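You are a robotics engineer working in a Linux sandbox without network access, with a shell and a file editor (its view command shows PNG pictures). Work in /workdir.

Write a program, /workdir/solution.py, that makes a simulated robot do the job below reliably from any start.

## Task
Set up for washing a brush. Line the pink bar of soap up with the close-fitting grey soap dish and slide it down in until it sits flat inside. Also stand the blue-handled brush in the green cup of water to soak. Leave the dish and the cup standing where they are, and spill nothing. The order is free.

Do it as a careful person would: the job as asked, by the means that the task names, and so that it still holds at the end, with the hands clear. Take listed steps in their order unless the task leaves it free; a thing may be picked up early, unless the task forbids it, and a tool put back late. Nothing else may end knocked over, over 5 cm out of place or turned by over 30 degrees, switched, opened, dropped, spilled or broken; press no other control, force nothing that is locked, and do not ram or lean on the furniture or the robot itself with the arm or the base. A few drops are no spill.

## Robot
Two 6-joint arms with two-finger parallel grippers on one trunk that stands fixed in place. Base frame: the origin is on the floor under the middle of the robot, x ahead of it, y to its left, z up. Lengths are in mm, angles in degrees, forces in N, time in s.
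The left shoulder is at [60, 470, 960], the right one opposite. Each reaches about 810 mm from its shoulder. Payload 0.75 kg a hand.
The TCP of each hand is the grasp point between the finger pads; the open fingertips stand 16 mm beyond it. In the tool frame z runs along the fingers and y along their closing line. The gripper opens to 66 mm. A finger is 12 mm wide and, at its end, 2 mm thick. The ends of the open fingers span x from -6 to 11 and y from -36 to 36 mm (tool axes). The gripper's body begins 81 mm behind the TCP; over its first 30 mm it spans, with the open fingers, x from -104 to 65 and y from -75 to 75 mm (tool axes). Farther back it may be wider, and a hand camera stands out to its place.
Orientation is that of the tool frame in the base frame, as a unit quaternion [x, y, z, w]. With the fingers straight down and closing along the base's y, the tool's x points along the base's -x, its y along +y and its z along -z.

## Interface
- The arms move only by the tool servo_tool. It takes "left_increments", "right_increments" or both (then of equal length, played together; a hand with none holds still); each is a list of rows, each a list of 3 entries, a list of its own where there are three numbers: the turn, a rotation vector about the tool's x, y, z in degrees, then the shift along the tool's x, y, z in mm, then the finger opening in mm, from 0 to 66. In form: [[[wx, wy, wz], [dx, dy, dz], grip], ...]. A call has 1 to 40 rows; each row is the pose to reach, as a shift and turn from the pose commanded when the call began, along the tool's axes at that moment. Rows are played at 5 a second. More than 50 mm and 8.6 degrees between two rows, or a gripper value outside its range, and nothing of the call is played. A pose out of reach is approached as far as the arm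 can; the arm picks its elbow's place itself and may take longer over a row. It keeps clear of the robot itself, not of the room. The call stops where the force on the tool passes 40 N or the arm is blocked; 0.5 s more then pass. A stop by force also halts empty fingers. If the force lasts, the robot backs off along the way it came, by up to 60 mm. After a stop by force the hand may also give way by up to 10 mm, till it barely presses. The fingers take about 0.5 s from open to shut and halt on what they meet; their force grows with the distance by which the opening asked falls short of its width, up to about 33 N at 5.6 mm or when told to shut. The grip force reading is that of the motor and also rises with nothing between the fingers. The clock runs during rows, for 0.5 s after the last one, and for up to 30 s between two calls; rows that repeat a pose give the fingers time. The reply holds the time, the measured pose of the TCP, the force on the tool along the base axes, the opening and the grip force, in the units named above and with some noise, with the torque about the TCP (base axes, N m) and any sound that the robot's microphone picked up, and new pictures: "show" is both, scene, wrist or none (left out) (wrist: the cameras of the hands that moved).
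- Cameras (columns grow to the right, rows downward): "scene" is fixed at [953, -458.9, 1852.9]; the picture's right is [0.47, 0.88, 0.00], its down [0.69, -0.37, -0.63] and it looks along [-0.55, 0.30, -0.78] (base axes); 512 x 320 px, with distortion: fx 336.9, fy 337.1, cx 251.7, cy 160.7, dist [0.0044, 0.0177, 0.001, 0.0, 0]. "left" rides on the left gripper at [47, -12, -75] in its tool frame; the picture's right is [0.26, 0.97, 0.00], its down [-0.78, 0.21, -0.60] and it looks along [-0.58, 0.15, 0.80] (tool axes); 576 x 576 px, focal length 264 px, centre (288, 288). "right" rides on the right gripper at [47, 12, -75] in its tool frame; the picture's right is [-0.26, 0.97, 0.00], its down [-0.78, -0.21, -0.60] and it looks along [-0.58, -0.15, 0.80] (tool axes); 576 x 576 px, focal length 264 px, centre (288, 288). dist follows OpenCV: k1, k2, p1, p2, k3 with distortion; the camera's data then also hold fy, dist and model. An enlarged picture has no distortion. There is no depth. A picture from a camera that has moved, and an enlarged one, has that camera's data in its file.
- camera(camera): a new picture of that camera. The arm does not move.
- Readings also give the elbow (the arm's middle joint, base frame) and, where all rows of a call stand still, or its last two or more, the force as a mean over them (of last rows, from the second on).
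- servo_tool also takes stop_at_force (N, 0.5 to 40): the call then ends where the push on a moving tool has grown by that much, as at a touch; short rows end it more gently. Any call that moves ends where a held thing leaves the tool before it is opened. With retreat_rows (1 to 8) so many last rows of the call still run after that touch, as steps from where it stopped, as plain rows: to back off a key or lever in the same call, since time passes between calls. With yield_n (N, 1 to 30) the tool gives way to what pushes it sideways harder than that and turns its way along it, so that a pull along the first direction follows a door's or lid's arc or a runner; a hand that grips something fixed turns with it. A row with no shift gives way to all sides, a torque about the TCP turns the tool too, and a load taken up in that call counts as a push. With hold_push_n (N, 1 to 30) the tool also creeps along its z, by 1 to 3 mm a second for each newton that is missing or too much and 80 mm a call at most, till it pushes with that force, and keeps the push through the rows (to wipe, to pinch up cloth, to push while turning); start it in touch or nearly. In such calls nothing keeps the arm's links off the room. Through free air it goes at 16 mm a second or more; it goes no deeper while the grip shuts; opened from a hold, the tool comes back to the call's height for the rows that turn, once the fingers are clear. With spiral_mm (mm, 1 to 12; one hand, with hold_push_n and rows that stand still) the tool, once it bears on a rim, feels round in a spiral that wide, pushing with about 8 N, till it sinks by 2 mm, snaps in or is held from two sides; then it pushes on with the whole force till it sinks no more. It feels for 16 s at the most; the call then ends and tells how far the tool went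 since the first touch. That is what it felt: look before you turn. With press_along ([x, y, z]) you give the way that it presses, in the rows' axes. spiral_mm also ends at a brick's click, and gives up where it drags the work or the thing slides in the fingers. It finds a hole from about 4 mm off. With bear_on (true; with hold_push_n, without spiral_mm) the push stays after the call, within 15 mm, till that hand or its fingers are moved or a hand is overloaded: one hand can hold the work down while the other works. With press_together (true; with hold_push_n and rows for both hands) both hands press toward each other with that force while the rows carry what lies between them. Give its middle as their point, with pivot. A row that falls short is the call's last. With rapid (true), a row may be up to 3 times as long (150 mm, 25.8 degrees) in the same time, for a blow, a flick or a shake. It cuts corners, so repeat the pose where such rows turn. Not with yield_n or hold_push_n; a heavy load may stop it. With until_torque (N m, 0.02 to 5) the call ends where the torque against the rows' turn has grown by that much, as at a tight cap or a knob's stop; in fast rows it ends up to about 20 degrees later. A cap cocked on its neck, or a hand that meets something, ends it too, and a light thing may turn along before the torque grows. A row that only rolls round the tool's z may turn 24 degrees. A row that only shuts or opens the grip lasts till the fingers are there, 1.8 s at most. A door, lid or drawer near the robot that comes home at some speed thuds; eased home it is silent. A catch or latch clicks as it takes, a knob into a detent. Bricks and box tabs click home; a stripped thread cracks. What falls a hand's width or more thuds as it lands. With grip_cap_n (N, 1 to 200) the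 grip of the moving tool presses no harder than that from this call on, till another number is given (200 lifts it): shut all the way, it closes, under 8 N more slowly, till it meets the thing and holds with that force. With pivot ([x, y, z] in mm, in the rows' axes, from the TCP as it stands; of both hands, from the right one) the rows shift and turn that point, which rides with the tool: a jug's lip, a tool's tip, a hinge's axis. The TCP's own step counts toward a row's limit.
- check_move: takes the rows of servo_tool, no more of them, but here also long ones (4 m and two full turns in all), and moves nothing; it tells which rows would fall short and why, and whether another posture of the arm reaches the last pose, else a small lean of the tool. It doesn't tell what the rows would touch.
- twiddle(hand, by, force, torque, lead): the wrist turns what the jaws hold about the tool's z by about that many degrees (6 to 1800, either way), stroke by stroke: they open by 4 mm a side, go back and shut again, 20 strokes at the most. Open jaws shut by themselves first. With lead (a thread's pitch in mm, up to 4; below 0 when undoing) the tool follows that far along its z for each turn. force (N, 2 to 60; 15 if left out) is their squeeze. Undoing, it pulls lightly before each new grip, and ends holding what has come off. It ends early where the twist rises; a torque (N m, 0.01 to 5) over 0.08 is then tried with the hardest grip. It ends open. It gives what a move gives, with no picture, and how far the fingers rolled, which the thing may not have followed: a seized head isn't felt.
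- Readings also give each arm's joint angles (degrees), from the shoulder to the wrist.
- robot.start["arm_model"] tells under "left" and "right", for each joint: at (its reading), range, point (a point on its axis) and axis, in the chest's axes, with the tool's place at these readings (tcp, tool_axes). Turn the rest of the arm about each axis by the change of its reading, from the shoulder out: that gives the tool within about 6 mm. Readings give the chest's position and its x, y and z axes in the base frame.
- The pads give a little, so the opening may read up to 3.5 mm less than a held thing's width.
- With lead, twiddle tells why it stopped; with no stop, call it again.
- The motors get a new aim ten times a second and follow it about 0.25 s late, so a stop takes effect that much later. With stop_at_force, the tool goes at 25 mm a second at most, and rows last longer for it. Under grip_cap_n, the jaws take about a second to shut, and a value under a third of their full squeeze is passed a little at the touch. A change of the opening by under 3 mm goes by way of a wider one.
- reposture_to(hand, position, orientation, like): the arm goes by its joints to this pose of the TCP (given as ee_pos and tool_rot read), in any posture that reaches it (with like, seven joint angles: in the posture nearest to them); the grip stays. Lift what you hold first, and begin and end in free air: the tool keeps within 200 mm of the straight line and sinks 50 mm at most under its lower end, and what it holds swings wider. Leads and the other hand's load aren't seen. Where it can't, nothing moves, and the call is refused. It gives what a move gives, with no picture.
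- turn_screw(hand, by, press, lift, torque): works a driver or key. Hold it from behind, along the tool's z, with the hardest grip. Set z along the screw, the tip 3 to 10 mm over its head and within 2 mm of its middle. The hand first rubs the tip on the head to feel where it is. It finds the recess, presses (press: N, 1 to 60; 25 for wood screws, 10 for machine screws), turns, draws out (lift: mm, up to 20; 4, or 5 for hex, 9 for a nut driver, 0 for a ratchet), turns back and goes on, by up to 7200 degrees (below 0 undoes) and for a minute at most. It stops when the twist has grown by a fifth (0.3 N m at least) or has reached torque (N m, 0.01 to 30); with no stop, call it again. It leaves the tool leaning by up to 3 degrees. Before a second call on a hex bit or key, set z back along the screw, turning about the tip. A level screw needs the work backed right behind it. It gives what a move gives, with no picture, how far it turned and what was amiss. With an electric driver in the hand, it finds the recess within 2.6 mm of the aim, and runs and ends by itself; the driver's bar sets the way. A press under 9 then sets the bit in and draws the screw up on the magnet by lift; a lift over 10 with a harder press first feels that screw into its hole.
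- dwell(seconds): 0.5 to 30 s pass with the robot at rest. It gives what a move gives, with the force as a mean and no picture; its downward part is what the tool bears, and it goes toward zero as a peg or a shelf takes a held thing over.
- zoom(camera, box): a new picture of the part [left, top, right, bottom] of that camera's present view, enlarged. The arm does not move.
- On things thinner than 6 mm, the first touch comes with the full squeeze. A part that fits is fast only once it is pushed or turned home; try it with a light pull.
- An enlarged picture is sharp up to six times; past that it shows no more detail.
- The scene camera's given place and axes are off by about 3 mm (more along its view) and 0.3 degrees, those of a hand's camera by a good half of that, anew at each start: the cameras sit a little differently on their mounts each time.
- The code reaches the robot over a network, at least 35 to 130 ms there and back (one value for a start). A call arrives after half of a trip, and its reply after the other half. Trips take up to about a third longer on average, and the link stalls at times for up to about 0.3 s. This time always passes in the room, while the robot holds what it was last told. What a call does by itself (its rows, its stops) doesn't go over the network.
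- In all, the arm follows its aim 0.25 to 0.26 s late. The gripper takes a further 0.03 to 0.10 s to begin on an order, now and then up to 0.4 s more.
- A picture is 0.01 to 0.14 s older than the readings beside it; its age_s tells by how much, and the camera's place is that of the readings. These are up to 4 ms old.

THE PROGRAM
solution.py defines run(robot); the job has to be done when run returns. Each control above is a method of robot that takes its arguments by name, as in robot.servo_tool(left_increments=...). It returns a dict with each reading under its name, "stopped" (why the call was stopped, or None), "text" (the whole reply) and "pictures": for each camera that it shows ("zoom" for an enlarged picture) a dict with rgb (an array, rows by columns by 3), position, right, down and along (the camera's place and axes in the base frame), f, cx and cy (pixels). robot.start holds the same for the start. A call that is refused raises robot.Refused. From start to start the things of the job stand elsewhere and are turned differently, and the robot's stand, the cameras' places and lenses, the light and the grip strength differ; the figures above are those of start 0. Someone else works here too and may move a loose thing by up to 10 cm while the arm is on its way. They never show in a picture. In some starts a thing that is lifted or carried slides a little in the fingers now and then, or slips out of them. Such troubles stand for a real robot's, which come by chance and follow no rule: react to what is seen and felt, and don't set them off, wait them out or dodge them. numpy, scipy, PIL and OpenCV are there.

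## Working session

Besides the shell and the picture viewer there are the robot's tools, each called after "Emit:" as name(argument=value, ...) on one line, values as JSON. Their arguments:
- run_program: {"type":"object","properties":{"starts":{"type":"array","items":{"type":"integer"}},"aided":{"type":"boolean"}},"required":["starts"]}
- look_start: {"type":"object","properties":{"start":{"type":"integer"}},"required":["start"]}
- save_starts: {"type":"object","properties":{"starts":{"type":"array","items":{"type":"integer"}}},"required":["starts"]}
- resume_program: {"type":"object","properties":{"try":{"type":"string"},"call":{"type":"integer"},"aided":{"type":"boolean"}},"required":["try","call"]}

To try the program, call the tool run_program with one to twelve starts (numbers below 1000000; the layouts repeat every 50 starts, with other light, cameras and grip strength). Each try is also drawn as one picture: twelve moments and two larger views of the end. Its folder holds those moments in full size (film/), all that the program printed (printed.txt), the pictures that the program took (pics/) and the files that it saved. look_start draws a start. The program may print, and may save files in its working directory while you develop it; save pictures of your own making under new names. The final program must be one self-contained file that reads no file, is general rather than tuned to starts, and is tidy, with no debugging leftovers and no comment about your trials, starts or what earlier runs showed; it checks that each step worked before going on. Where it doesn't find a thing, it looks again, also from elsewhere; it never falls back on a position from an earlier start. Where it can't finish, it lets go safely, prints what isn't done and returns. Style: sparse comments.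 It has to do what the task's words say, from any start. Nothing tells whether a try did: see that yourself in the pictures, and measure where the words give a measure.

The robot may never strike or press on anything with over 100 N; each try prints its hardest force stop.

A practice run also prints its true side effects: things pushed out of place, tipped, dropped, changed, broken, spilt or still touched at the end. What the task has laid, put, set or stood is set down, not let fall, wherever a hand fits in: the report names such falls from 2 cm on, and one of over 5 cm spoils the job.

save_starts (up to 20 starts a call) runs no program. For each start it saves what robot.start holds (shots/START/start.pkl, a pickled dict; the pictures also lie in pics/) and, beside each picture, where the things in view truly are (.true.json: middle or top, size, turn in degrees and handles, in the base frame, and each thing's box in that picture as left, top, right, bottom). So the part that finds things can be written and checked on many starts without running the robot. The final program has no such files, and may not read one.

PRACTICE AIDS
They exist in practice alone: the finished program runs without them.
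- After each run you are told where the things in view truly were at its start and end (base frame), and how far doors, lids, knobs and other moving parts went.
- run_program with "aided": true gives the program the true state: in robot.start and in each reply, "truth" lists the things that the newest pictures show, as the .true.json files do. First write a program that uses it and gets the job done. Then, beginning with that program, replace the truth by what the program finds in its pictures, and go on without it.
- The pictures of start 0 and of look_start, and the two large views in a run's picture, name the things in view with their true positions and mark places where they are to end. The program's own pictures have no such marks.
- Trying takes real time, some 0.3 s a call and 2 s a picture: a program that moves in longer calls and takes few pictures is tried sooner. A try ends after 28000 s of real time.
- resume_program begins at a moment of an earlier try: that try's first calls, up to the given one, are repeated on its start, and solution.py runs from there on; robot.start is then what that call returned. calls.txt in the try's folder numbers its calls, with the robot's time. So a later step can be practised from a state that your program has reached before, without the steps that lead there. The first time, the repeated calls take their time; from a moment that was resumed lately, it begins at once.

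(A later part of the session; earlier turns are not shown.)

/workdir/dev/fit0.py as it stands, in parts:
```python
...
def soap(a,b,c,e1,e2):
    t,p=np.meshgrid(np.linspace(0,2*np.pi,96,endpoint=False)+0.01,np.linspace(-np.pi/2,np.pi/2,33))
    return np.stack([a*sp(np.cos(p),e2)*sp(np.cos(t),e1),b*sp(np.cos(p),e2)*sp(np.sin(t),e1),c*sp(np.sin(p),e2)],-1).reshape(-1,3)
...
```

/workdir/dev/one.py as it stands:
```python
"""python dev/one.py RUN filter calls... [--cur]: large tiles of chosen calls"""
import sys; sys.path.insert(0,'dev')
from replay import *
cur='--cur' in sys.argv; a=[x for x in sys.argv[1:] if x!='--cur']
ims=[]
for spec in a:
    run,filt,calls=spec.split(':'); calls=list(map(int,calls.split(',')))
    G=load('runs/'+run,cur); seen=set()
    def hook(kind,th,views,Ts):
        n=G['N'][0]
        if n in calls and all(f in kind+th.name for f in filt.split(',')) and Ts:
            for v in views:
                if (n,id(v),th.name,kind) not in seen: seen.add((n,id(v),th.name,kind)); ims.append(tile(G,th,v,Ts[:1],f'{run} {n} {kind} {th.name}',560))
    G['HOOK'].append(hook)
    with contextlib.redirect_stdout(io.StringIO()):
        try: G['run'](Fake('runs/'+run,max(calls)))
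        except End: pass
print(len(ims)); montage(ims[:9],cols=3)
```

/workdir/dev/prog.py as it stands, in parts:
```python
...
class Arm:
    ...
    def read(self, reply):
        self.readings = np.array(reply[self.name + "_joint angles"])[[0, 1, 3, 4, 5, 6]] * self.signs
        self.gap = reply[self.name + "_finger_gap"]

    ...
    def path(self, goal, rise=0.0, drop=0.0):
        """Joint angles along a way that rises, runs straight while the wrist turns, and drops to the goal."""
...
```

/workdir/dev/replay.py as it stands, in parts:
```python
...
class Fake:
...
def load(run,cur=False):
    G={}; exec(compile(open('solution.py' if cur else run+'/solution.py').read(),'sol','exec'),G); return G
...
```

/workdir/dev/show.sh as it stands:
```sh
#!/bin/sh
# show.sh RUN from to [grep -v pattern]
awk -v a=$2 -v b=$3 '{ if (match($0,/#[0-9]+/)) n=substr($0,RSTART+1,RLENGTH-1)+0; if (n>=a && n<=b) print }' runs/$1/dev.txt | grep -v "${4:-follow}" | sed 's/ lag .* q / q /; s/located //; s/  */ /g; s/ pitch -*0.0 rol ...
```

Emit:
run_program(starts=[2,7,10,12,18,19,28,34], aided=true)

```text
start 2: the program ran to its end; ended at 113 s after 104 calls; force stops 0; side effects: none; picture: runs/020_start2/film.png
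truly, at the start (base frame, mm): brush soap middle [457.0, -263.0, 875.0], turned 29.0 degrees; soap dish top [529.0, -86.0, 870.0], turned -139.0 degrees; blue flat brush middle [487.0, 33.0, 866.0], turned -168.0 degrees; mixing cup middle [520.0, 174.0, 910.0], turned -138.0 degrees; blue flat brush bristles middle [384.0, 11.0, 864.0], turned to 0.4 degrees (shut 0.0, open 55.0); soap dish middle [529.0, -86.0, 872.0], turned -139.0 degrees
truly, at the end (base frame, mm): brush soap middle [528.0, -84.0, 884.0], turned 40.0 degrees; soap dish top [529.0, -86.0, 870.0], turned -139.0 degrees; blue flat brush middle [487.0, 33.0, 866.0], turned -168.0 degrees; mixing cup middle [520.0, 174.0, 910.0], turned -138.0 degrees
truly, parts that move: blue flat brush bristles turns from 0 (shut) to 55 (open) degrees: 0.4 at the start, 0.4 to 0.4 on the way, 0.4 at the end; wide flat brush bristles turns from 0 (shut) to 55 (open) degrees: 0.6 at the start, 0.6 to 0.6 on the way, 0.6 at the end
Setback with the soap: the soap is not where it was.
DROP soap [ -3.3 -35.3  55.0] yaw 42.4 pitch -0.0 
Setback with the soap: dropped on purpose.
Done: the soap lies in the dish and the brush stands in the cup.
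cpu 16 calls 104

start 7: the program ran to its end; ended at 93 s after 87 calls; force stops 0; side effects: none; picture: runs/020_start7/film.png
truly, at the start (base frame, mm): brush soap middle [510.0, -222.0, 875.0], turned 87.0 degrees; soap dish top [461.0, -47.0, 870.0], turned 148.0 degrees; blue flat brush middle [388.0, 292.0, 866.0], turned -76.0 degrees; mixing cup middle [531.0, 249.0, 910.0], turned 53.0 degrees; blue flat brush bristles middle [413.0, 190.0, 864.0], turned to 0.4 degrees (shut 0.0, open 55.0); soap dish middle [461.0, -47.0, 872.0], turned 148.0 degrees; wide flat brush middle [620.0, -448.0, 866.0], turned 83.0 degrees
truly, at the end (base frame, mm): brush soap middle [462.0, -47.0, 884.0], turned 151.0 degrees; soap dish top [461.0, -46.0, 870.0], turned 149.0 degrees; blue flat brush middle [388.0, 292.0, 866.0], turned -76.0 degrees; mixing cup middle [531.0, 249.0, 910.0], turned 53.0 degrees; blue flat brush bristles middle [413.0, 190.0, 864.0], turned to 0.4 degrees (shut 0.0, open 55.0); wide flat brush middle [620.0, -448.0, 866.0], turned 83.0 degrees
truly, parts that move: blue flat brush bristles turns from 0 (shut) to 55 (open) degrees: 0.4 at the start, 0.4 to 0.4 on the way, 0.4 at the end; wide flat brush bristles turns from 0 (shut) to 55 (open) degrees: 0.6 at the start, 0.6 to 0.6 on the way, 0.6 at the end; mist bottle button slides from 0 (shut) to 6 (open) mm: -0 at the start, -0 to -0 on the way, -0 at the end
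DROP soap [-34.0  64.4  55.0] yaw 30.2 pitch -0.0 
Setback with the soap: dropped on purpose.
Done: the soap lies in the dish and the brush stands in the cup.
cpu 12 calls 87

start 10: the program ran to its end; ended at 79 s after 78 calls; force stops 0; side effects: none; picture: runs/020_start10/film.png
truly, at the start (base frame, mm): brush soap middle [394.0, -358.0, 875.0], turned 84.0 degrees; soap dish top [437.0, -177.0, 870.0], turned 137.0 degrees; blue flat brush middle [364.0, 51.0, 866.0], turned -71.0 degrees; mixing cup middle [522.0, 223.0, 910.0], turned -81.0 degrees; blue flat brush bristles middle [398.0, -49.0, 864.0], turned to 0.4 degrees (shut 0.0, open 55.0); soap dish middle [437.0, -177.0, 872.0], turned 137.0 degrees
truly, at the end (base frame, mm): brush soap middle [435.0, -184.0, 884.0], turned 136.0 degrees; soap dish top [436.0, -180.0, 870.0], turned 136.0 degrees; blue flat brush middle [364.0, 51.0, 866.0], turned -71.0 degrees; mixing cup middle [522.0, 223.0, 910.0], turned -81.0 degrees; soap dish middle [436.0, -180.0, 872.0], turned 136.0 degrees; wide flat brush middle [620.0, -548.0, 866.0], turned 83.0 degrees; wide flat brush bristles middle [633.0, -434.0, 866.0], turned to 0.6 degrees (shut 0.0, open 55.0)
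truly, parts that move: blue flat brush bristles turns from 0 (shut) to 55 (open) degrees: 0.4 at the start, 0.4 to 0.4 on the way, 0.4 at the end; wide flat brush bristles turns from 0 (shut) to 55 (open) degrees: 0.6 at the start, 0.6 to 0.6 on the way, 0.6 at the end
DROP soap [37.1  6.7 55.0] yaw -35.0 pitch -0.0 ro
Setback with the soap: dropped on purpose.
Done: the soap lies in the dish and the brush stands in the cup.
cpu 14 calls 78

start 12: the program ran to its end; ended at 141 s after 118 calls; force stops 0; side effects: none; picture: runs/020_start12/film.png
truly, at the start (base frame, mm): brush soap middle [458.0, -185.0, 875.0], turned -164.0 degrees; soap dish top [500.0, -70.0, 870.0], turned 0.0 degrees; blue flat brush middle [501.0, 59.0, 866.0], turned 147.0 degrees; mixing cup middle [542.0, 326.0, 910.0], turned -148.0 degrees; blue flat brush bristles middle [412.0, 115.0, 864.0], turned to 0.4 degrees (shut 0.0, open 55.0); soap dish middle [500.0, -70.0, 872.0], turned 0.0 degrees
truly, at the end (base frame, mm): brush soap middle [499.0, -68.0, 884.0], turned 177.0 degrees; soap dish top [500.0, -70.0, 870.0], turned 1.0 degrees; blue flat brush middle [501.0, 59.0, 866.0], turned 147.0 degrees; mixing cup middle [542.0, 326.0, 910.0], turned -148.0 degrees; wide flat brush middle [620.0, -498.0, 866.0], turned 83.0 degrees
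truly, parts that move: blue flat brush bristles turns from 0 (shut) to 55 (open) degrees: 0.4 at the start, 0.4 to 0.4 on the way, 0.4 at the end; wide flat brush bristles turns from 0 (shut) to 55 (open) degrees: 0.6 at the start, 0.6 to 0.6 on the way, 0.6 at the end
Setback with the soap: it slipped out.
Setback with the soap: it slipped out.
Done: the soap lies in the dish and the brush stands in the cup.
cpu 17 calls 118

start 18: the program ran to its end; ended at 114 s after 99 calls; force stops 0; side effects: none; picture: runs/020_start18/film.png
truly, at the start (base frame, mm): brush soap middle [426.0, -217.0, 875.0], turned -122.0 degrees; soap dish top [568.0, -50.0, 870.0], turned 86.0 degrees; blue flat brush middle [470.0, 115.0, 866.0], turned 137.0 degrees; mixing cup middle [506.0, 309.0, 910.0], turned 12.0 degrees; blue flat brush bristles middle [392.0, 186.0, 864.0], turned to 0.4 degrees (shut 0.0, open 55.0); soap dish middle [568.0, -50.0, 872.0], turned 86.0 degrees
truly, at the end (base frame, mm): brush soap middle [571.0, -51.0, 884.0], turned -92.0 degrees; soap dish top [568.0, -49.0, 870.0], turned 87.0 degrees; blue flat brush middle [470.0, 115.0, 866.0], turned 137.0 degrees; mixing cup middle [506.0, 309.0, 910.0], turned 12.0 degrees; blue flat brush bristles middle [392.0, 186.0, 864.0], turned to 0.4 degrees (shut 0.0, open 55.0)
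truly, parts that move: blue flat brush bristles turns from 0 (shut) to 55 (open) degrees: 0.4 at the start, 0.4 to 0.4 on the way, 0.4 at the end; wide flat brush bristles turns from 0 (shut) to 55 (open) degrees: 0.6 at the start, 0.6 to 0.6 on the way, 0.6 at the end
DROP soap [-49.3 -43.7  55.0] yaw -84.8 pitch -0.0
Setback with the soap: dropped on purpose.
Done: the soap lies in the dish and the brush stands in the cup.
cpu 14 calls 99

start 19: the program ran to its end; ended at 98 s after 84 calls; force stops 0; side effects: none; picture: runs/020_start19/film.png
truly, at the start (base frame, mm): brush soap middle [472.0, -228.0, 875.0], turned -104.0 degrees; soap dish top [484.0, -30.0, 870.0], turned -148.0 degrees; blue flat brush middle [336.0, 231.0, 866.0], turned -86.0 degrees; mixing cup middle [483.0, 249.0, 910.0], turned -90.0 degrees; blue flat brush bristles middle [343.0, 127.0, 864.0], turned to 0.4 degrees (shut 0.0, open 55.0); soap dish middle [484.0, -30.0, 872.0], turned -148.0 degrees
truly, at the end (base frame, mm): brush soap middle [484.0, -29.0, 884.0], turned -148.0 degrees; soap dish top [484.0, -30.0, 870.0], turned -148.0 degrees; blue flat brush middle [336.0, 231.0, 866.0], turned -86.0 degrees; mixing cup middle [483.0, 249.0, 910.0], turned -90.0 degrees; wide flat brush middle [620.0, -498.0, 866.0], turned 83.0 degrees
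truly, parts that move: blue flat brush bristles turns from 0 (shut) to 55 (open) degrees: 0.4 at the start, 0.4 to 0.4 on the way, 0.4 at the end; wide flat brush bristles turns from 0 (shut) to 55 (open) degrees: 0.6 at the start, 0.6 to 0.6 on the way, 0.6 at the end
Setback with the soap: it slipped out.
Done: the soap lies in the dish and the brush stands in the cup.
cpu 14 calls 84

start 28: the program ran to its end; ended at 212 s after 170 calls; force stops 0; side effects: none; picture: runs/020_start28/film.png
truly, at the start (base frame, mm): brush soap middle [416.0, -265.0, 875.0], turned 120.0 degrees; soap dish top [529.0, -205.0, 870.0], turned -93.0 degrees; blue flat brush middle [436.0, -6.0, 866.0], turned 85.0 degrees; mixing cup middle [508.0, 190.0, 910.0], turned 65.0 degrees; soap dish middle [529.0, -205.0, 872.0], turned -93.0 degrees; blue flat brush bristles middle [445.0, 99.0, 864.0], turned to 0.4 degrees (shut 0.0, open 55.0)
truly, at the end (base frame, mm): brush soap middle [533.0, -205.0, 884.0], turned -91.0 degrees; soap dish top [533.0, -205.0, 870.0], turned -92.0 degrees; blue flat brush middle [436.0, -6.0, 866.0], turned 85.0 degrees; mixing cup middle [508.0, 190.0, 910.0], turned 65.0 degrees
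truly, parts that move: blue flat brush bristles turns from 0 (shut) to 55 (open) degrees: 0.4 at the start, 0.4 to 0.4 on the way, 0.4 at the end; wide flat brush bristles turns from 0 (shut) to 55 (open) degrees: 0.6 at the start, 0.6 to 0.6 on the way, 0.6 at the end
DROP soap [13.0 35.1 55.0] yaw -10.2 pitch -0.0 ro
Setback with the soap: dropped on purpose.
Setback with the soap: the soap is not where it was.
Setback with the soap: the soap is not where it was.
Setback with the soap: the fingers did not get round it.
Setback with the soap: the fingers did not get round it.
Setback with the soap: the fingers did not get round it.
Done: the soap lies in the dish and the brush stands in the cup.
cpu 23 calls 170

start 34: the program ran to its end; ended at 137 s after 136 calls; force stops 0; side effects: none; picture: runs/020_start34/film.png
truly, at the start (base frame, mm): brush soap middle [417.0, -278.0, 875.0], turned -117.0 degrees; soap dish top [424.0, -102.0, 870.0], turned -128.0 degrees; blue flat brush middle [410.0, 211.0, 866.0], turned -84.0 degrees; mixing cup middle [561.0, 152.0, 910.0], turned -103.0 degrees; blue flat brush bristles middle [422.0, 107.0, 864.0], turned to 0.4 degrees (shut 0.0, open 55.0); soap dish middle [424.0, -102.0, 872.0], turned -128.0 degrees
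truly, at the end (base frame, mm): brush soap middle [424.0, -101.0, 884.0], turned 52.0 degrees; soap dish top [424.0, -102.0, 870.0], turned -128.0 degrees; blue flat brush middle [410.0, 211.0, 866.0], turned -84.0 degrees; mixing cup middle [561.0, 152.0, 910.0], turned -103.0 degrees
truly, parts that move: blue flat brush bristles turns from 0 (shut) to 55 (open) degrees: 0.4 at the start, 0.4 to 0.4 on the way, 0.4 at the end; wide flat brush bristles turns from 0 (shut) to 55 (open) degrees: 0.6 at the start, 0.6 to 0.6 on the way, 0.6 at the end
Setback with the soap: it slipped out.
Setback with the soap: the soap is not where it was.
Setback with the soap: the soap is not where it was.
Setback with the soap: the soap is not where it was.
Setback with the soap: the soap is not where it was.
Setback with the soap: the soap is not where it was.
Done: the soap lies in the dish and the brush stands in the cup.
cpu 19 calls 136
```

```bash
cd /workdir && dev/show.sh 020_start34 26 118 "follow\|inhand\|cup\|brush \[\|detect brush\|dish v1" | cut -c1-125 ; python dev/one.py 020_start34:soap:36,38,39,43,44,52 >/dev/null
```

```text
 #26 grip right 0 gap 52.8 force 31.6
#27 PICKED soap gap 52.8
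 #28 hand right True off [-0.2 0.1 -0.1 1.0 1.0 0.4] [ 2.0 -2.7 0.6] at [ 415.4 -277.5 916.7] 3.1s
 #29 fit soap v1 sup 0.95 vis 0.79 [ 414.5 -280.0 911.5] yaw 65.9 pitch -4.5 roll 0.3 d [ 0.0 -4.7 3.3 -0.6 -0.2 -3.2]
 STOPPED 30 stopped in row 12 (right hand): the held thing left the tool; the commanded pose is now the measured one
Setback with the soap: it slipped out.
 #31 grip right 66 gap 65.8 force 0.1
 #37 detect dish [(0.96, [424.0, -103.0], 51)]
 #39 detect soap [(0.68, [390.0, -205.0], 111)]
 #40 detect soap [(0.68, [393.0, -213.0], 111)]
#42 GRASP soap right tilt -5 x 0 at [ 392.9 -213.0 875.0] yaw 110.5 0.1s
 #44 hand right True off [-0.3 0.1 -0.2 1.3 0.8 0.4] [ 2.1 -3.7 0.7] at [ 394.0 -215.9 965.7] 4.2s
 #45 fit soap v2 sup 0.57 vis 2.00 [ 392.5 -203.0 875.0] yaw 104.7 d [ 0.0 0.0 -5.8 9.6 -3.1 0.0]
 #45 fit soap v2 sup 0.57 vis 2.00 [ 392.5 -203.0 875.0] yaw 104.7 d [ 0.0 0.0 -5.8 9.6 -3.1 0.0]
Setback with the soap: the soap is not where it was.
 #49 detect dish [(0.96, [424.0, -103.0], 51)]
 #51 detect soap [(0.67, [393.0, -213.0], 111)]
#53 GRASP soap right tilt -5 x 0 at [ 392.8 -212.8 875.0] yaw 110.6 0.0s
 #55 hand right True off [-0.2 0.1 -0.3 1.3 1.2 0.4] [ 3.2 -2.5 0.8] at [ 395.4 -214.3 964.5] 2.9s
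 #56 fit soap v2 sup 0.53 vis 1.97 [ 392.5 -202.6 875.0] yaw 104.9 d [ 0.0 0.0 -5.6 9.6 -3.3 0.0]
 #56 fit soap v2 sup 0.51 vis 1.98 [ 392.5 -202.6 875.0] yaw 104.9 d [ 0.0 0.0 -5.7 9.7 -3.3 0.0]
Setback with the soap: the soap is not where it was.
 #60 detect dish [(1.0, [424.0, -103.0], 51)]
 #62 detect soap [(0.68, [393.0, -213.0], 111)]
#64 GRASP soap right tilt -5 x 0 at [ 392.9 -212.8 875.0] yaw 110.6 0.1s
 #66 hand right True off [-0.2 0.1 -0.2 1.2 1.0 0.4] [ 2.8 -2.9 0.7] at [ 394.1 -216.8 965.3] 2.3s
 #67 fit soap v2 sup 0.52 vis 2.00 [ 392.6 -202.7 875.0] yaw 104.6 d [ 0.0 0.0 -6.0 9.6 -3.3 0.0]
 #67 fit soap v2 sup 0.52 vis 2.00 [ 392.6 -202.7 875.0] yaw 104.6 d [ 0.0 0.0 -6.0 9.6 -3.3 0.0]
Setback with the soap: the soap is not where it was.
 #71 detect dish [(1.0, [424.0, -103.0], 52)]
 #73 detect soap [(0.68, [393.0, -213.0], 112)]
#75 GRASP soap right tilt -5 x 0 at [ 393.1 -213.0 875.0] yaw 111.8 0.1s
 #77 hand right True off [-0.2 0.1 -0.3 1.2 1.1 0.5] [ 3.0 -2.4 0.7] at [ 395.2 -212.7 965.3] 2.4s
 #78 fit soap v2 sup 0.52 vis 1.96 [ 392.5 -202.7 875.0] yaw 104.8 d [ 0.0 0.0 -7.1 9.8 -3.3 0.0]
 #78 fit soap v2 sup 0.51 vis 1.96 [ 392.6 -202.7 875.0] yaw 104.7 d [ 0.0 0.0 -7.1 9.8 -3.3 0.0]
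Setback with the soap: the soap is not where it was.
 #82 detect dish [(0.97, [424.0, -103.0], 51)]
 #84 detect soap [(0.69, [393.0, -213.0], 111)]
#86 GRASP soap right tilt -5 x 0 at [ 393.1 -213.1 875.0] yaw 111.2 0.1s
 #88 hand right True off [-0.2 0.1 -0.2 1.2 1.0 0.4] [ 2.4 -2.7 0.7] at [ 396.0 -217.1 966.2] 2.2s
 #89 fit soap v2 sup 0.52 vis 2.00 [ 392.5 -202.6 875.0] yaw 104.9 d [ 0.0 0.0 -6.3 9.9 -3.3 0.0]
 #89 fit soap v2 sup 0.53 vis 2.00 [ 392.5 -202.6 875.0] yaw 104.9 d [ 0.0 0.0 -6.4 9.9 -3.2 0.0]
Setback with the soap: the soap is not where it was.
 #93 detect dish [(0.96, [424.0, -103.0], 51)]
 #95 detect soap [(0.69, [390.0, -205.0], 110)]
#97 GRASP soap right tilt -5 x 0 at [ 390.4 -204.7 875.0] yaw 110.3 0.1s
 #99 hand right True off [-0.2 0.0 -0.3 1.3 1.0 0.3] [ 2.3 -3.0 0.7] at [ 392.7 -209.3 965.4] 1.8s
 #100 fit soap v2 sup 1.00 vis 1.95 [ 393.8 -202.7 883.8] yaw 101.2 pitch -17.1 roll -4.8 d [ -6.3 -16.6 -9.8 0.7 -3.9 8.8]
 #102 hand right True off [-0.2 0.2 -0.2 1.3 1.2 0.3] [ 2.6 -2.5 0.6] at [ 393.6 -208.6 919.1] 2.2s
 #103 fit soap v2 sup 0.97 vis 1.85 [ 393.8 -202.7 883.7] yaw 101.2 pitch -17.4 roll -4.9 d [-0.1 -0.3 -0.0 -0.0 0.0 -0.0]
 #106 hand right True off [-0.2 0.2 -0.2 1.4 1.2 0.2] [ 2.6 -2.6 0.6] at [ 392.8 -206.0 885.9] 2.2s
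 #107 fit soap v2 sup 0.96 vis 1.63 [ 394.2 -202.7 883.9] yaw 102.0 pitch -17.3 roll -5.5 d [-0.4 -0.0 0.8 0.1 -0.3 0.1]
 #108 grip right 0 gap 52.8 force 32.5
#109 PICKED soap gap 52.8
 #110 hand right True off [-0.2 0.1 -0.2 1.5 1.3 0.2] [ 3.2 -2.6 0.6] at [ 393.6 -206.1 918.6] 2.6s
 #111 fit soap v1 sup 0.95 vis 0.76 [ 392.9 -203.2 915.1] yaw 103.4 pitch -13.5 roll -5.7 d [ 0.0 3.7 1.6 -0.3 3.0 -1.0]
 #112 detect dish [(1.0, [424.0, -103.0], 51)]
 #115 hand right True off [-0.1 -0.0 -0.4 1.1 1.3 0.6] [ 3.2 -1.4 0.9] at [426.5 -99.7 922.9] 3.0s
 #116 fit soap v1 sup 0.90 vis 0.81 [ 425.1 -102.1 913.1] yaw -130.5 pitch 0.4 roll 0.6 d [-0.0 0.2 -1.3 0.7 -0.1 -5.6]
 #116 fit dish v2 sup 0.82 vis 0.73 [ 422.2 -101.8 860.0] yaw 50.8 d [ 0.0 0.0 -0.4 -0.3 1.5 0.0]
```

```bash
cd /workdir && dev/show.sh 020_start28 28 150 "inhand\|cup\|brush \[\|detect brush\|dish v1\|hand right\|follow" | cut -c1-125 ; grep TRUTH runs/020_start28/dev.txt | cut -c1-260; python dev/one.py 020_start28:soap:45,46,50,57,61,68,72,75,79 | tail -1
```

```text
DROP soap [13.0 35.1 55.0] yaw -10.2 pitch -0.0 ro
 #29 grip right 66 gap 66.0 force 0.2
Setback with the soap: dropped on purpose.
 #34 detect dish [(0.75, [529.0, -214.0], 88)]
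 #35 fit soap v1 sup 0.99 vis 1.00 [ 519.5 -215.3 887.2] yaw 88.6 pitch 0.1 roll 2.6 d [ 2.6 0.1 0.5 -2.0 9.3 3.2]
#35 HOME? soap False [-2.0 9.3 27.2] yaw 0.5 pitch 0.1 roll 2.6
#37 GRASP soap right tilt 30 x 0 at [ 519.5 -215.3 887.2] yaw 88.6 pitch 0.1 roll 2.6 0.1s
 #40 fit soap v2 sup 0.95 vis 2.00 [ 518.7 -217.6 885.2] yaw 88.7 pitch 0.1 roll 3.6 d [ 1.0 0.1 0.1 -2.3 0.6 -2.0]
 #45 fit soap v2 sup 0.83 vis 1.65 [ 519.0 -216.8 885.7] yaw 88.6 pitch -0.1 roll 4.0 d [ 0.5 -0.2 -0.0 0.8 -0.3 0.5]
 #47 fit soap v1 sup 0.57 vis 0.89 [ 520.0 -216.9 886.1] yaw 89.1 pitch -1.1 roll 5.5 d [ 1.5 -1.0 0.6 -0.0 -1.0 0.4]
 #47 fit soap v1 sup 0.57 vis 0.89 [ 520.0 -216.9 886.1] yaw 89.1 pitch -1.1 roll 5.4 d [ 1.4 -1.0 0.6 -0.0 -1.0 0.5]
Setback with the soap: the soap is not where it was.
 #52 detect dish [(0.75, [530.0, -214.0], 89)]
 #53 fit soap v1 sup 0.98 vis 1.00 [ 520.6 -215.4 887.4] yaw 88.8 pitch -0.2 roll 2.5 d [ 2.5 -0.2 0.0 -2.0 9.2 3.4]
#53 HOME? soap False [-2.0 9.2 27.4] yaw 0.0 pitch -0.2 roll 2.5
#55 GRASP soap right tilt 30 x 0 at [ 520.6 -215.4 887.4] yaw 88.8 pitch -0.2 roll 2.5 0.1s
 #58 fit soap v2 sup 0.95 vis 2.00 [ 519.6 -217.8 885.1] yaw 89.1 pitch 0.3 roll 3.6 d [ 1.1 0.5 0.3 -2.4 0.9 -2.3]
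 #63 fit soap v2 sup 0.84 vis 1.63 [ 519.9 -217.1 885.7] yaw 88.8 pitch -0.0 roll 3.6 d [ 0.0 -0.3 -0.3 0.8 -0.3 0.6]
 #66 fit soap v1 sup 0.60 vis 0.89 [ 520.8 -216.5 885.6] yaw 89.9 pitch -1.4 roll 5.7 d [ 2.1 -1.2 1.3 0.6 -0.8 0.0]
 #66 fit soap v1 sup 0.61 vis 0.89 [ 520.8 -216.5 885.6] yaw 89.9 pitch -1.4 roll 5.7 d [ 2.1 -1.2 1.3 0.6 -0.8 0.0]
Setback with the soap: the soap is not where it was.
 #71 detect dish [(0.75, [532.0, -214.0], 89)]
 #72 fit soap v1 sup 0.98 vis 1.00 [ 522.9 -215.6 887.1] yaw 89.6 pitch -0.1 roll 3.2 d [ 3.2 -0.0 0.7 -2.2 9.1 3.1]
#72 HOME? soap False [-2.2 9.1 27.1] yaw 0.7 pitch -0.1 roll 3.2
#74 GRASP soap right tilt 30 x 0 at [ 522.9 -215.6 887.1] yaw 89.6 pitch -0.1 roll 3.2 0.1s
 #77 fit soap v2 sup 0.95 vis 2.00 [ 522.2 -217.6 885.3] yaw 89.4 pitch 0.3 roll 3.2 d [ 0.0 0.3 -0.3 -2.1 0.6 -1.8]
 #82 fit soap v2 sup 0.81 vis 1.62 [ 522.7 -216.7 886.2] yaw 89.4 pitch -0.7 roll 4.1 d [ 0.9 -0.9 0.1 1.0 -0.5 0.9]
 #85 fit soap v1 sup 0.75 vis 1.00 [ 523.5 -216.8 885.7] yaw 89.7 pitch -1.6 roll 5.3 d [ 1.2 -0.8 0.4 -0.1 -0.8 -0.4]
Setback with the soap: the fingers did not get round it.
 #90 detect dish [(0.75, [532.0, -213.0], 89)]
 #91 fit soap v1 sup 0.98 vis 1.00 [ 523.0 -215.4 887.1] yaw 89.8 pitch 0.4 roll 3.4 d [ 3.4 0.4 0.6 -2.1 9.2 3.1]
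#91 HOME? soap False [-2.1 9.2 27.1] yaw 0.6 pitch 0.4 roll 3.4
#93 GRASP soap right tilt 30 x 0 at [ 523.0 -215.4 887.1] yaw 89.8 pitch 0.4 roll 3.4 0.1s
 #96 fit soap v2 sup 0.95 vis 2.00 [ 522.5 -217.5 885.6] yaw 89.4 pitch 0.2 roll 3.4 d [ 0.0 -0.3 -0.4 -2.1 0.5 -1.5]
 #99 fit soap v2 sup 0.83 vis 1.62 [ 522.7 -216.9 886.0] yaw 89.2 pitch -0.3 roll 3.9 d [ 0.5 -0.5 -0.1 0.6 -0.2 0.4]
 #102 fit soap v1 sup 0.76 vis 1.00 [ 523.2 -217.0 885.6] yaw 89.8 pitch -1.3 roll 5.0 d [ 1.1 -1.0 0.6 -0.1 -0.5 -0.3]
Setback with the soap: the fingers did not get round it.
 #107 detect dish [(0.75, [532.0, -213.0], 89)]
 #108 fit soap v1 sup 0.97 vis 1.00 [ 523.3 -215.5 887.0] yaw 89.6 pitch 0.3 roll 3.5 d [ 3.5 0.3 0.5 -2.2 9.2 3.0]
#108 HOME? soap False [-2.2 9.2 27.0] yaw 0.5 pitch 0.3 roll 3.5
#110 GRASP soap right tilt 30 x 0 at [ 523.3 -215.5 887.0] yaw 89.6 pitch 0.3 roll 3.5 0.1s
 #113 fit soap v2 sup 0.95 vis 2.00 [ 522.5 -217.7 885.1] yaw 89.5 pitch 0.3 roll 3.7 d [ 0.2 -0.0 -0.1 -2.2 0.6 -2.0]
 #117 fit soap v2 sup 0.86 vis 1.60 [ 523.1 -216.5 886.2] yaw 89.4 pitch -0.9 roll 4.4 d [ 0.7 -1.3 -0.0 1.2 -0.4 1.1]
 #120 fit soap v1 sup 0.78 vis 1.00 [ 523.0 -216.6 884.6] yaw 89.7 pitch -1.0 roll 4.7 d [ 0.3 -0.0 0.3 -0.1 -0.0 -1.6]
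Setback with the soap: the fingers did not get round it.
 #125 detect dish [(0.75, [533.0, -214.0], 89)]
 #126 fit soap v1 sup 0.98 vis 1.00 [ 523.4 -215.5 887.0] yaw 89.8 pitch 0.5 roll 3.2 d [ 3.2 0.6 0.8 -2.0 9.2 3.0]
#126 HOME? soap False [-2.0 9.2 27.0] yaw 0.8 pitch 0.5 roll 3.2
#128 GRASP soap right tilt 30 x 0 at [ 523.4 -215.5 887.0] yaw 89.8 pitch 0.5 roll 3.2 0.1s
 #131 fit soap v2 sup 0.94 vis 2.00 [ 522.9 -217.8 885.5] yaw 89.4 pitch 0.3 roll 3.9 d [ 0.8 -0.3 -0.4 -2.2 0.4 -1.6]
 #135 fit soap v2 sup 0.82 vis 1.62 [ 523.3 -216.8 886.1] yaw 89.3 pitch -0.3 roll 4.2 d [ 0.3 -0.6 -0.1 1.0 -0.3 0.6]
 #138 fit soap v1 sup 0.77 vis 1.00 [ 523.7 -216.2 885.3] yaw 89.7 pitch -1.3 roll 5.1 d [ 0.9 -0.9 0.5 0.6 -0.5 -0.7]
 #139 grip right 0 gap 52.9 force 31.8
#140 PICKED soap gap 52.9
 #142 fit soap v1 sup 0.98 vis 0.88 [ 523.3 -217.2 913.0] yaw 91.3 pitch 2.6 roll 3.5 d [-0.0 4.9 0.1 -1.8 -0.5 -3.2]
 #143 detect dish [(1.0, [533.0, -213.0], 88)]
 #148 fit soap v1 sup 0.93 vis 0.88 [ 533.9 -213.8 918.6] yaw -91.4 pitch -0.2 roll 0.2 d [ 0.0 -0.4 0.4 0.4 -0.2 0.4]
 #148 fit dish v2 sup 0.69 vis 0.93 [ 534.0 -210.6 860.0] yaw 88.3 d [ 0.0 0.0 -0.2 2.6 -1.2 0.0]
   TRUTH [{'name': 'brush soap', 'centre': [518.0, -210.0, 884.0], 'size': [87.0, 57.0, 30.0], 'yaw': 89.0, 'tilt': 11, 'foot_top_z': [864.0, 905.0]}, {'name': 'soap dish', 'top': [529.0, -205.0, 870.0], 'size': [91.0, 56.0], 'yaw': -92.0}, {'name': 'blue flat
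3
```

```bash
cd /workdir && cat > dev/fin.py <<'E'
import sys,pickle,glob,numpy as np
for d in sorted(glob.glob('runs/'+sys.argv[1]+'_*')):
    log=pickle.load(open(d+'/log.pkl','rb')); out=[]; last=None
    for i,(n,k,r) in enumerate(log):
        if isinstance(r,dict) and r.get('truth'):
            t={x['name']:x for x in r['truth']}
            if 'brush soap' in t and 'soap dish' in t and n=='zoom':
                s,h=t['brush soap'],t['soap dish']; a=np.radians(h['yaw']); dd=np.array(s['centre'][:2])-np.array(h.get('top',h.get('centre'))[:2])
                last=f"off {dd@[np.cos(a),np.sin(a)]:5.1f} {dd@[-np.sin(a),np.cos(a)]:5.1f} z {s['centre'][2]} yaw {(s['yaw']-h['yaw']+90)%180-90:4.0f} tilt {s['tilt']} {s['foot_top_z']}"
    home=[l for l in open(d+'/dev.txt') if 'HOME? soap' in l]
    print(d[5:],last,'| est',home[-1].split('soap')[1].strip() if home else None)
E
python dev/fin.py 020
```

```text
020_start10 off  -2.1   3.6 z 884.0 yaw    0 tilt 0 [869.0, 899.0] | est True [-0.8  5.2 25.2] yaw -1.3 pitch -1.4 roll -3.8
020_start12 off  -1.0   2.0 z 884.0 yaw   -4 tilt 11 [864.0, 905.0] | est True [-0.2  1.9 24.8] yaw -3.4 pitch 0.9 roll -1.4
020_start18 off  -1.8  -3.1 z 884.0 yaw    1 tilt 0 [869.0, 899.0] | est True [-1.3 -3.7 25.4] yaw 1.6 pitch 0.2 roll 4.4
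020_start19 off  -0.5  -0.8 z 884.0 yaw    0 tilt 11 [864.0, 905.0] | est True [ 0.5  2.0 24.6] yaw -0.8 pitch 2.2 roll -4.3
020_start2 off  -0.6  -2.2 z 884.0 yaw   -1 tilt 0 [869.0, 899.0] | est True [ 0.4  3.0 25.2] yaw -1.6 pitch 1.7 roll -3.6
020_start28 off   0.0   0.0 z 884.0 yaw    1 tilt 0 [869.0, 899.0] | est True [ 0.6 -0.5 24.8] yaw 1.1 pitch 1.1 roll 3.8
020_start34 off  -0.8  -0.6 z 884.0 yaw    0 tilt 0 [869.0, 899.0] | est True [ 2.0  1.5 25.0] yaw -1.0 pitch 2.0 roll -3.5
020_start7 off  -1.4   0.3 z 884.0 yaw    2 tilt 0 [869.0, 899.0] | est True [-0.6  0.7 24.6] yaw 2.6 pitch 0.2 roll -4.5
```

View /workdir/v.png

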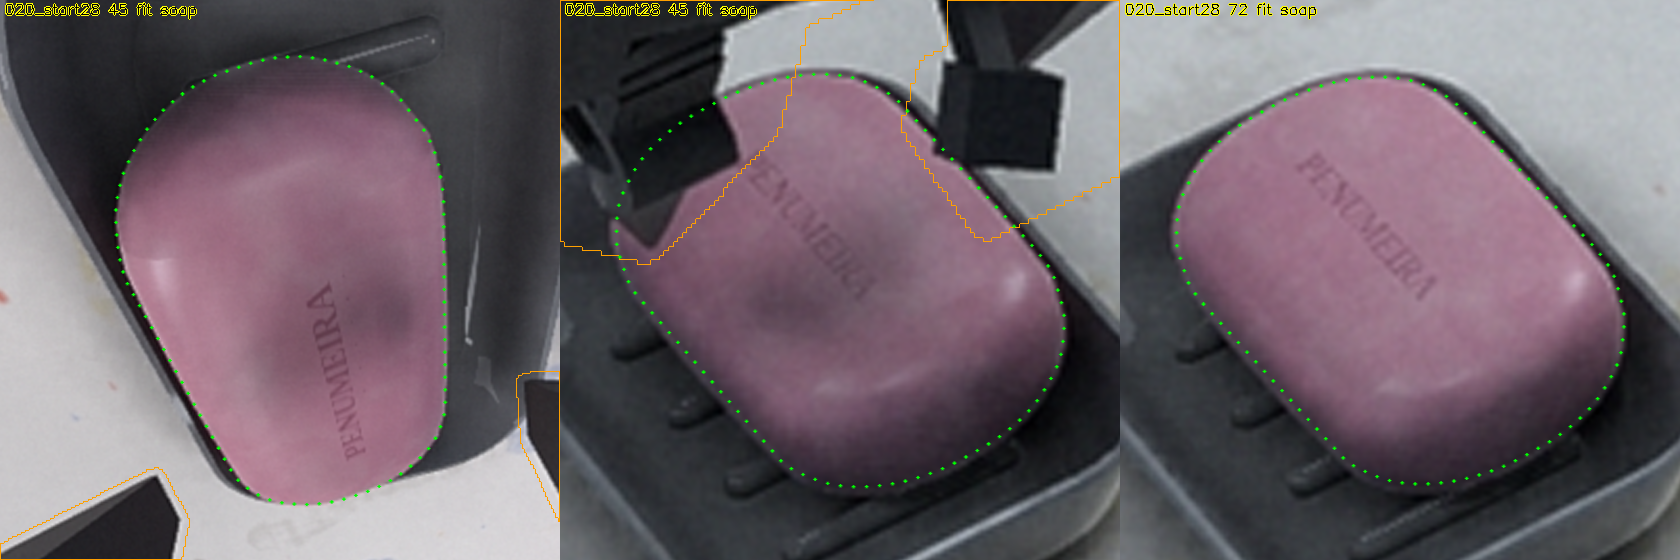

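```bash
cd /workdir && cat > dev/tilt.py <<'E'
import sys,pickle,glob,numpy as np,re
for d in sorted(glob.glob('runs/'+sys.argv[1])):
    log=pickle.load(open(d+'/log.pkl','rb')); out=[]; last=None
    ev={}
    for l in open(d+'/dev.txt'):
        m=re.match(r'\s*#(\d+) (PICKED soap|RELEASED|GRASP soap)',l) or re.match(r'\s*STOPPED (\d+) (s)',l)
        if m: ev[int(m[1])]=m[2].split()[0].replace('s','STOP') if m[2]=='s' else m[2].split()[0]
    for i,(n,k,r) in enumerate(log):
        if isinstance(r,dict) and r.get('truth'):
            t={x['name']:x for x in r['truth']}
            if 'brush soap' in t:
                s=t['brush soap']; h=(s['foot_top_z'][1]-s['foot_top_z'][0]); cur=(s['tilt'],)
                if cur!=last: out.append(f"#{i}:t{s['tilt']}/z{s['centre'][2]:.0f}/h{h:.0f}"); last=cur
        if i in ev: out.append(ev[i])
    print(d[5:],' '.join(out))
E
python dev/tilt.py '020_*'; ls runs | sed 's/_.*//' | uniq -c | tr '\n' ' '
```

```text
020_start10 #0:t0/z875/h30 GRASP PICKED #29:t4/z916/h36 #30:t23/z891/h68 GRASP #50:t24/z892/h68 PICKED #55:t7/z920/h41 #58:t9/z907/h45 #65:t8/z897/h44 #66:t9/z888/h45 #67:t0/z884/h30 RELEASED
020_start12 #0:t0/z875/h30 GRASP #31:t1/z875/h31 PICKED #35:t0/z875/h30 STOP GRASP PICKED STOP GRASP #83:t8/z888/h38 #84:t17/z887/h46 #86:t18/z887/h46 #87:t15/z885/h44 PICKED #92:t4/z914/h35 #93:t3/z919/h35 #97:t4/z906/h36 #98:t3/z904/h35 #101:t4/z894/h37 #105:t3/z885/h35 #106:t11/z884/h41 RELEASED
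020_start18 #0:t0/z875/h30 GRASP #25:t1/z875/h31 #26:t2/z919/h32 PICKED #29:t53/z909/h101 #30:t47/z907/h96 #31:t4/z912/h36 #33:t0/z875/h30 GRASP #63:t1/z875/h31 PICKED #68:t9/z915/h43 #71:t10/z922/h44 #77:t9/z904/h44 #88:t0/z884/h30 RELEASED
020_start19 #0:t0/z875/h30 GRASP #25:t1/z875/h30 PICKED #29:t11/z875/h40 STOP GRASP #55:t10/z876/h40 PICKED #60:t9/z913/h43 #73:t11/z884/h41 RELEASED
020_start2 #0:t0/z875/h30 GRASP GRASP PICKED #47:t1/z912/h31 #48:t16/z893/h57 GRASP PICKED #79:t6/z916/h38 #93:t0/z884/h30 RELEASED
020_start28 #0:t0/z875/h30 GRASP #24:t1/z875/h30 PICKED #28:t6/z915/h40 #29:t11/z884/h41 GRASP GRASP GRASP GRASP GRASP GRASP #139:t9/z884/h39 #140:t7/z915/h38 PICKED #144:t25/z944/h71 #145:t5/z908/h38 #150:t6/z906/h39 #153:t5/z892/h39 #159:t0/z884/h30 RELEASED
020_start34 #0:t0/z875/h30 GRASP PICKED #30:t21/z884/h65 STOP GRASP GRASP GRASP GRASP GRASP GRASP #108:t20/z884/h63 PICKED #113:t12/z927/h44 #114:t6/z915/h40 #117:t7/z905/h42 #125:t0/z884/h30 RELEASED
020_start7 #0:t0/z875/h30 GRASP PICKED #35:t5/z920/h38 #36:t28/z882/h54 GRASP #54:t29/z882/h54 #57:t28/z882/h53 PICKED #62:t9/z920/h45 #65:t8/z906/h44 #66:t9/z910/h46 #71:t8/z895/h44 #74:t7/z888/h42 #75:t0/z884/h30 RELEASED
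      1 004       2 005       2 006       1 007       1 008       8 009       8 010       2 011      12 012      12 013      12 014       6 015      12 016      12 017      12 018      12 019       8 020 
```

```bash
cd /workdir && for s in 12 19 10 18; do grep -n "HOME? soap\|RELEASED" runs/020_start$s/dev.txt | cut -c1-100; done; python dev/one.py 020_start12:soap:109,118 020_start19:soap:76,84 020_start10:soap:70,78 | tail -1
```

```text
76:#71 HOME? soap False [-2.8  7.1 25.5] yaw 0.5 pitch 1.3 roll 2.5
121:#107 RELEASED
124:#109 HOME? soap True [-0.5  2.6 25.9] yaw -3.5 pitch 0.3 roll -5.1
132:#116 HOME? soap True [-0.2  1.9 24.8] yaw -3.4 pitch 0.9 roll -1.4
91:#74 RELEASED
94:#76 HOME? soap True [-0.8  1.3 25.9] yaw -0.1 pitch 1.0 roll -4.4
102:#82 HOME? soap True [ 0.5  2.0 24.6] yaw -0.8 pitch 2.2 roll -4.3
86:#68 RELEASED
89:#70 HOME? soap True [-2.2  3.7 25.5] yaw -2.6 pitch -0.5 roll -4.8
97:#76 HOME? soap True [-0.8  5.2 25.2] yaw -1.3 pitch -1.4 roll -3.8
100:#89 RELEASED
103:#91 HOME? soap True [-1.1 -3.3 25.6] yaw 1.8 pitch 1.0 roll 3.8
111:#97 HOME? soap True [-1.3 -3.7 25.4] yaw 1.6 pitch 0.2 roll 4.4
6
```

```bash
cd /workdir && python dev/one.py 020_start12:soap:109,116 020_start19:soap:76,82 020_start10:soap:70,76 | tail -1
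```

```text
9
```

View /workdir/v.png

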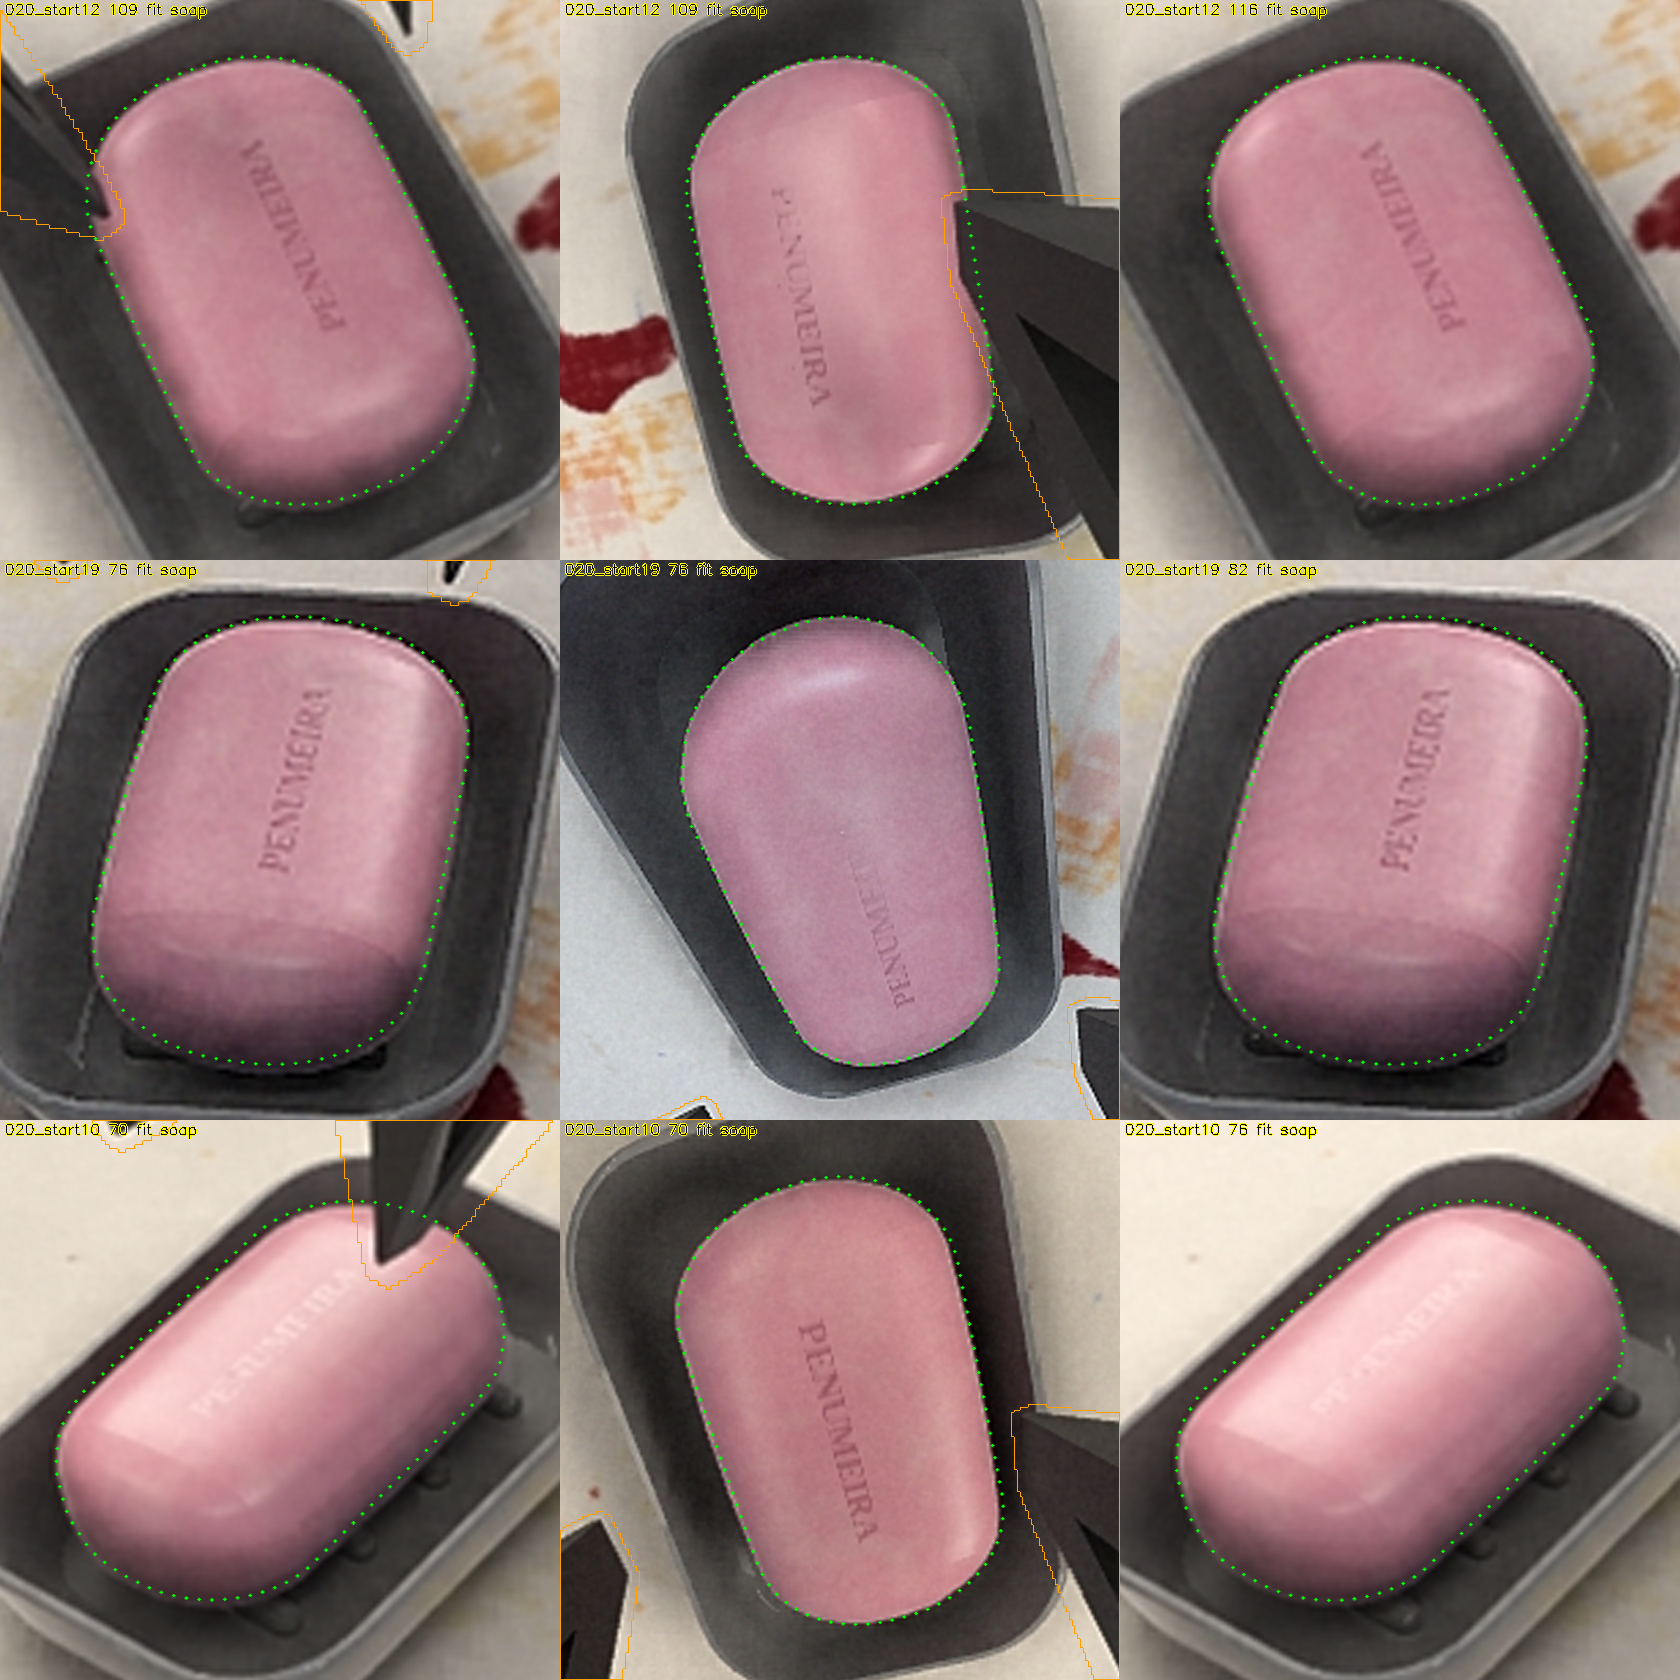

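```bash
cd /workdir && cat > dev/r1.py <<'E'
"""collect soap fits (views+pose) from replays"""
import sys,glob,os; sys.path.insert(0,'dev')
from replay import *
for run in sorted(glob.glob('runs/'+sys.argv[1])):
    if os.path.exists(run+'/soap.pkl'): continue
    G=load(run); items=[]; fake=Fake(run); state={}
    oi=G['Job'].__init__
    def init(s,r): oi(s,r); state['J']=s
    G['Job'].__init__=init
    def hook(kind,th,views,Ts):
        if kind=='fit' and th.name=='soap':
            J=state['J']; held=[a for a in J.arms if a.load is th]; n=G['N'][0]
            tr=None
            for k in range(n,max(n-3,0),-1):
                r=fake.log[k][2]
                if isinstance(r,dict) and r.get('truth'):
                    tr=tr or {x['name']:x for x in r['truth']}.get('brush soap')
            items.append(dict(n=n,T=Ts[0],held=held[0].pose if held else None,dish=J.dish.pose,truth=tr,
              views=[dict(rgb=cv2.imencode('.png',v.rgb.astype(np.uint8))[1],pose=v.pose,focal=v.focal,centre=v.centre,hidden=cv2.imencode('.png',v.hidden)[1]) for v in views]))
    G['HOOK'].append(hook)
    txt=open(run+'/dev.txt').read(); import re
    last=max(int(x) for x in re.findall(r'#(\d+) fit soap',txt))
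    with contextlib.redirect_stdout(io.StringIO()):
        try: G['run'](Fake(run,last))
        except End: pass
    pickle.dump(items,open(run+'/soap.pkl','wb')); print(run,len(items),flush=True)
E
(python dev/r1.py '020_*' > /tmp/r1a.txt 2>&1; python dev/r1.py '017_*' >> /tmp/r1a.txt 2>&1) & python dev/r1.py '01[89]_*' > /tmp/r1b.txt 2>&1; wait; cat /tmp/r1a.txt /tmp/r1b.txt | tr '\n' ' '
```

```text
runs/020_start10 14 runs/020_start12 18 runs/020_start18 14 runs/020_start19 13 runs/020_start2 17 runs/020_start28 36 runs/020_start34 23 runs/020_start7 13 runs/017_start11 15 runs/017_start13 13 runs/017_start14 10 runs/017_start15 15 runs/017_start16 11 runs/017_start17 13 runs/017_start21 13 runs/017_start22 13 runs/017_start33 19 runs/017_start37 13 runs/017_start48 10 runs/017_start54 11 runs/018_start1 10 runs/018_start10 11 runs/018_start11 15 runs/018_start12 10 runs/018_start18 10 runs/018_start19 13 runs/018_start2 10 runs/018_start20 14 runs/018_start3 16 runs/018_start5 20 runs/018_start7 13 runs/018_start9 11 runs/019_start24 11 runs/019_start26 18 runs/019_start27 10 runs/019_start28 10 runs/019_start30 14 runs/019_start31 12 runs/019_start32 11 runs/019_start34 10 runs/019_start36 20 runs/019_start38 13 runs/019_start39 11 runs/019_start40 19 
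```

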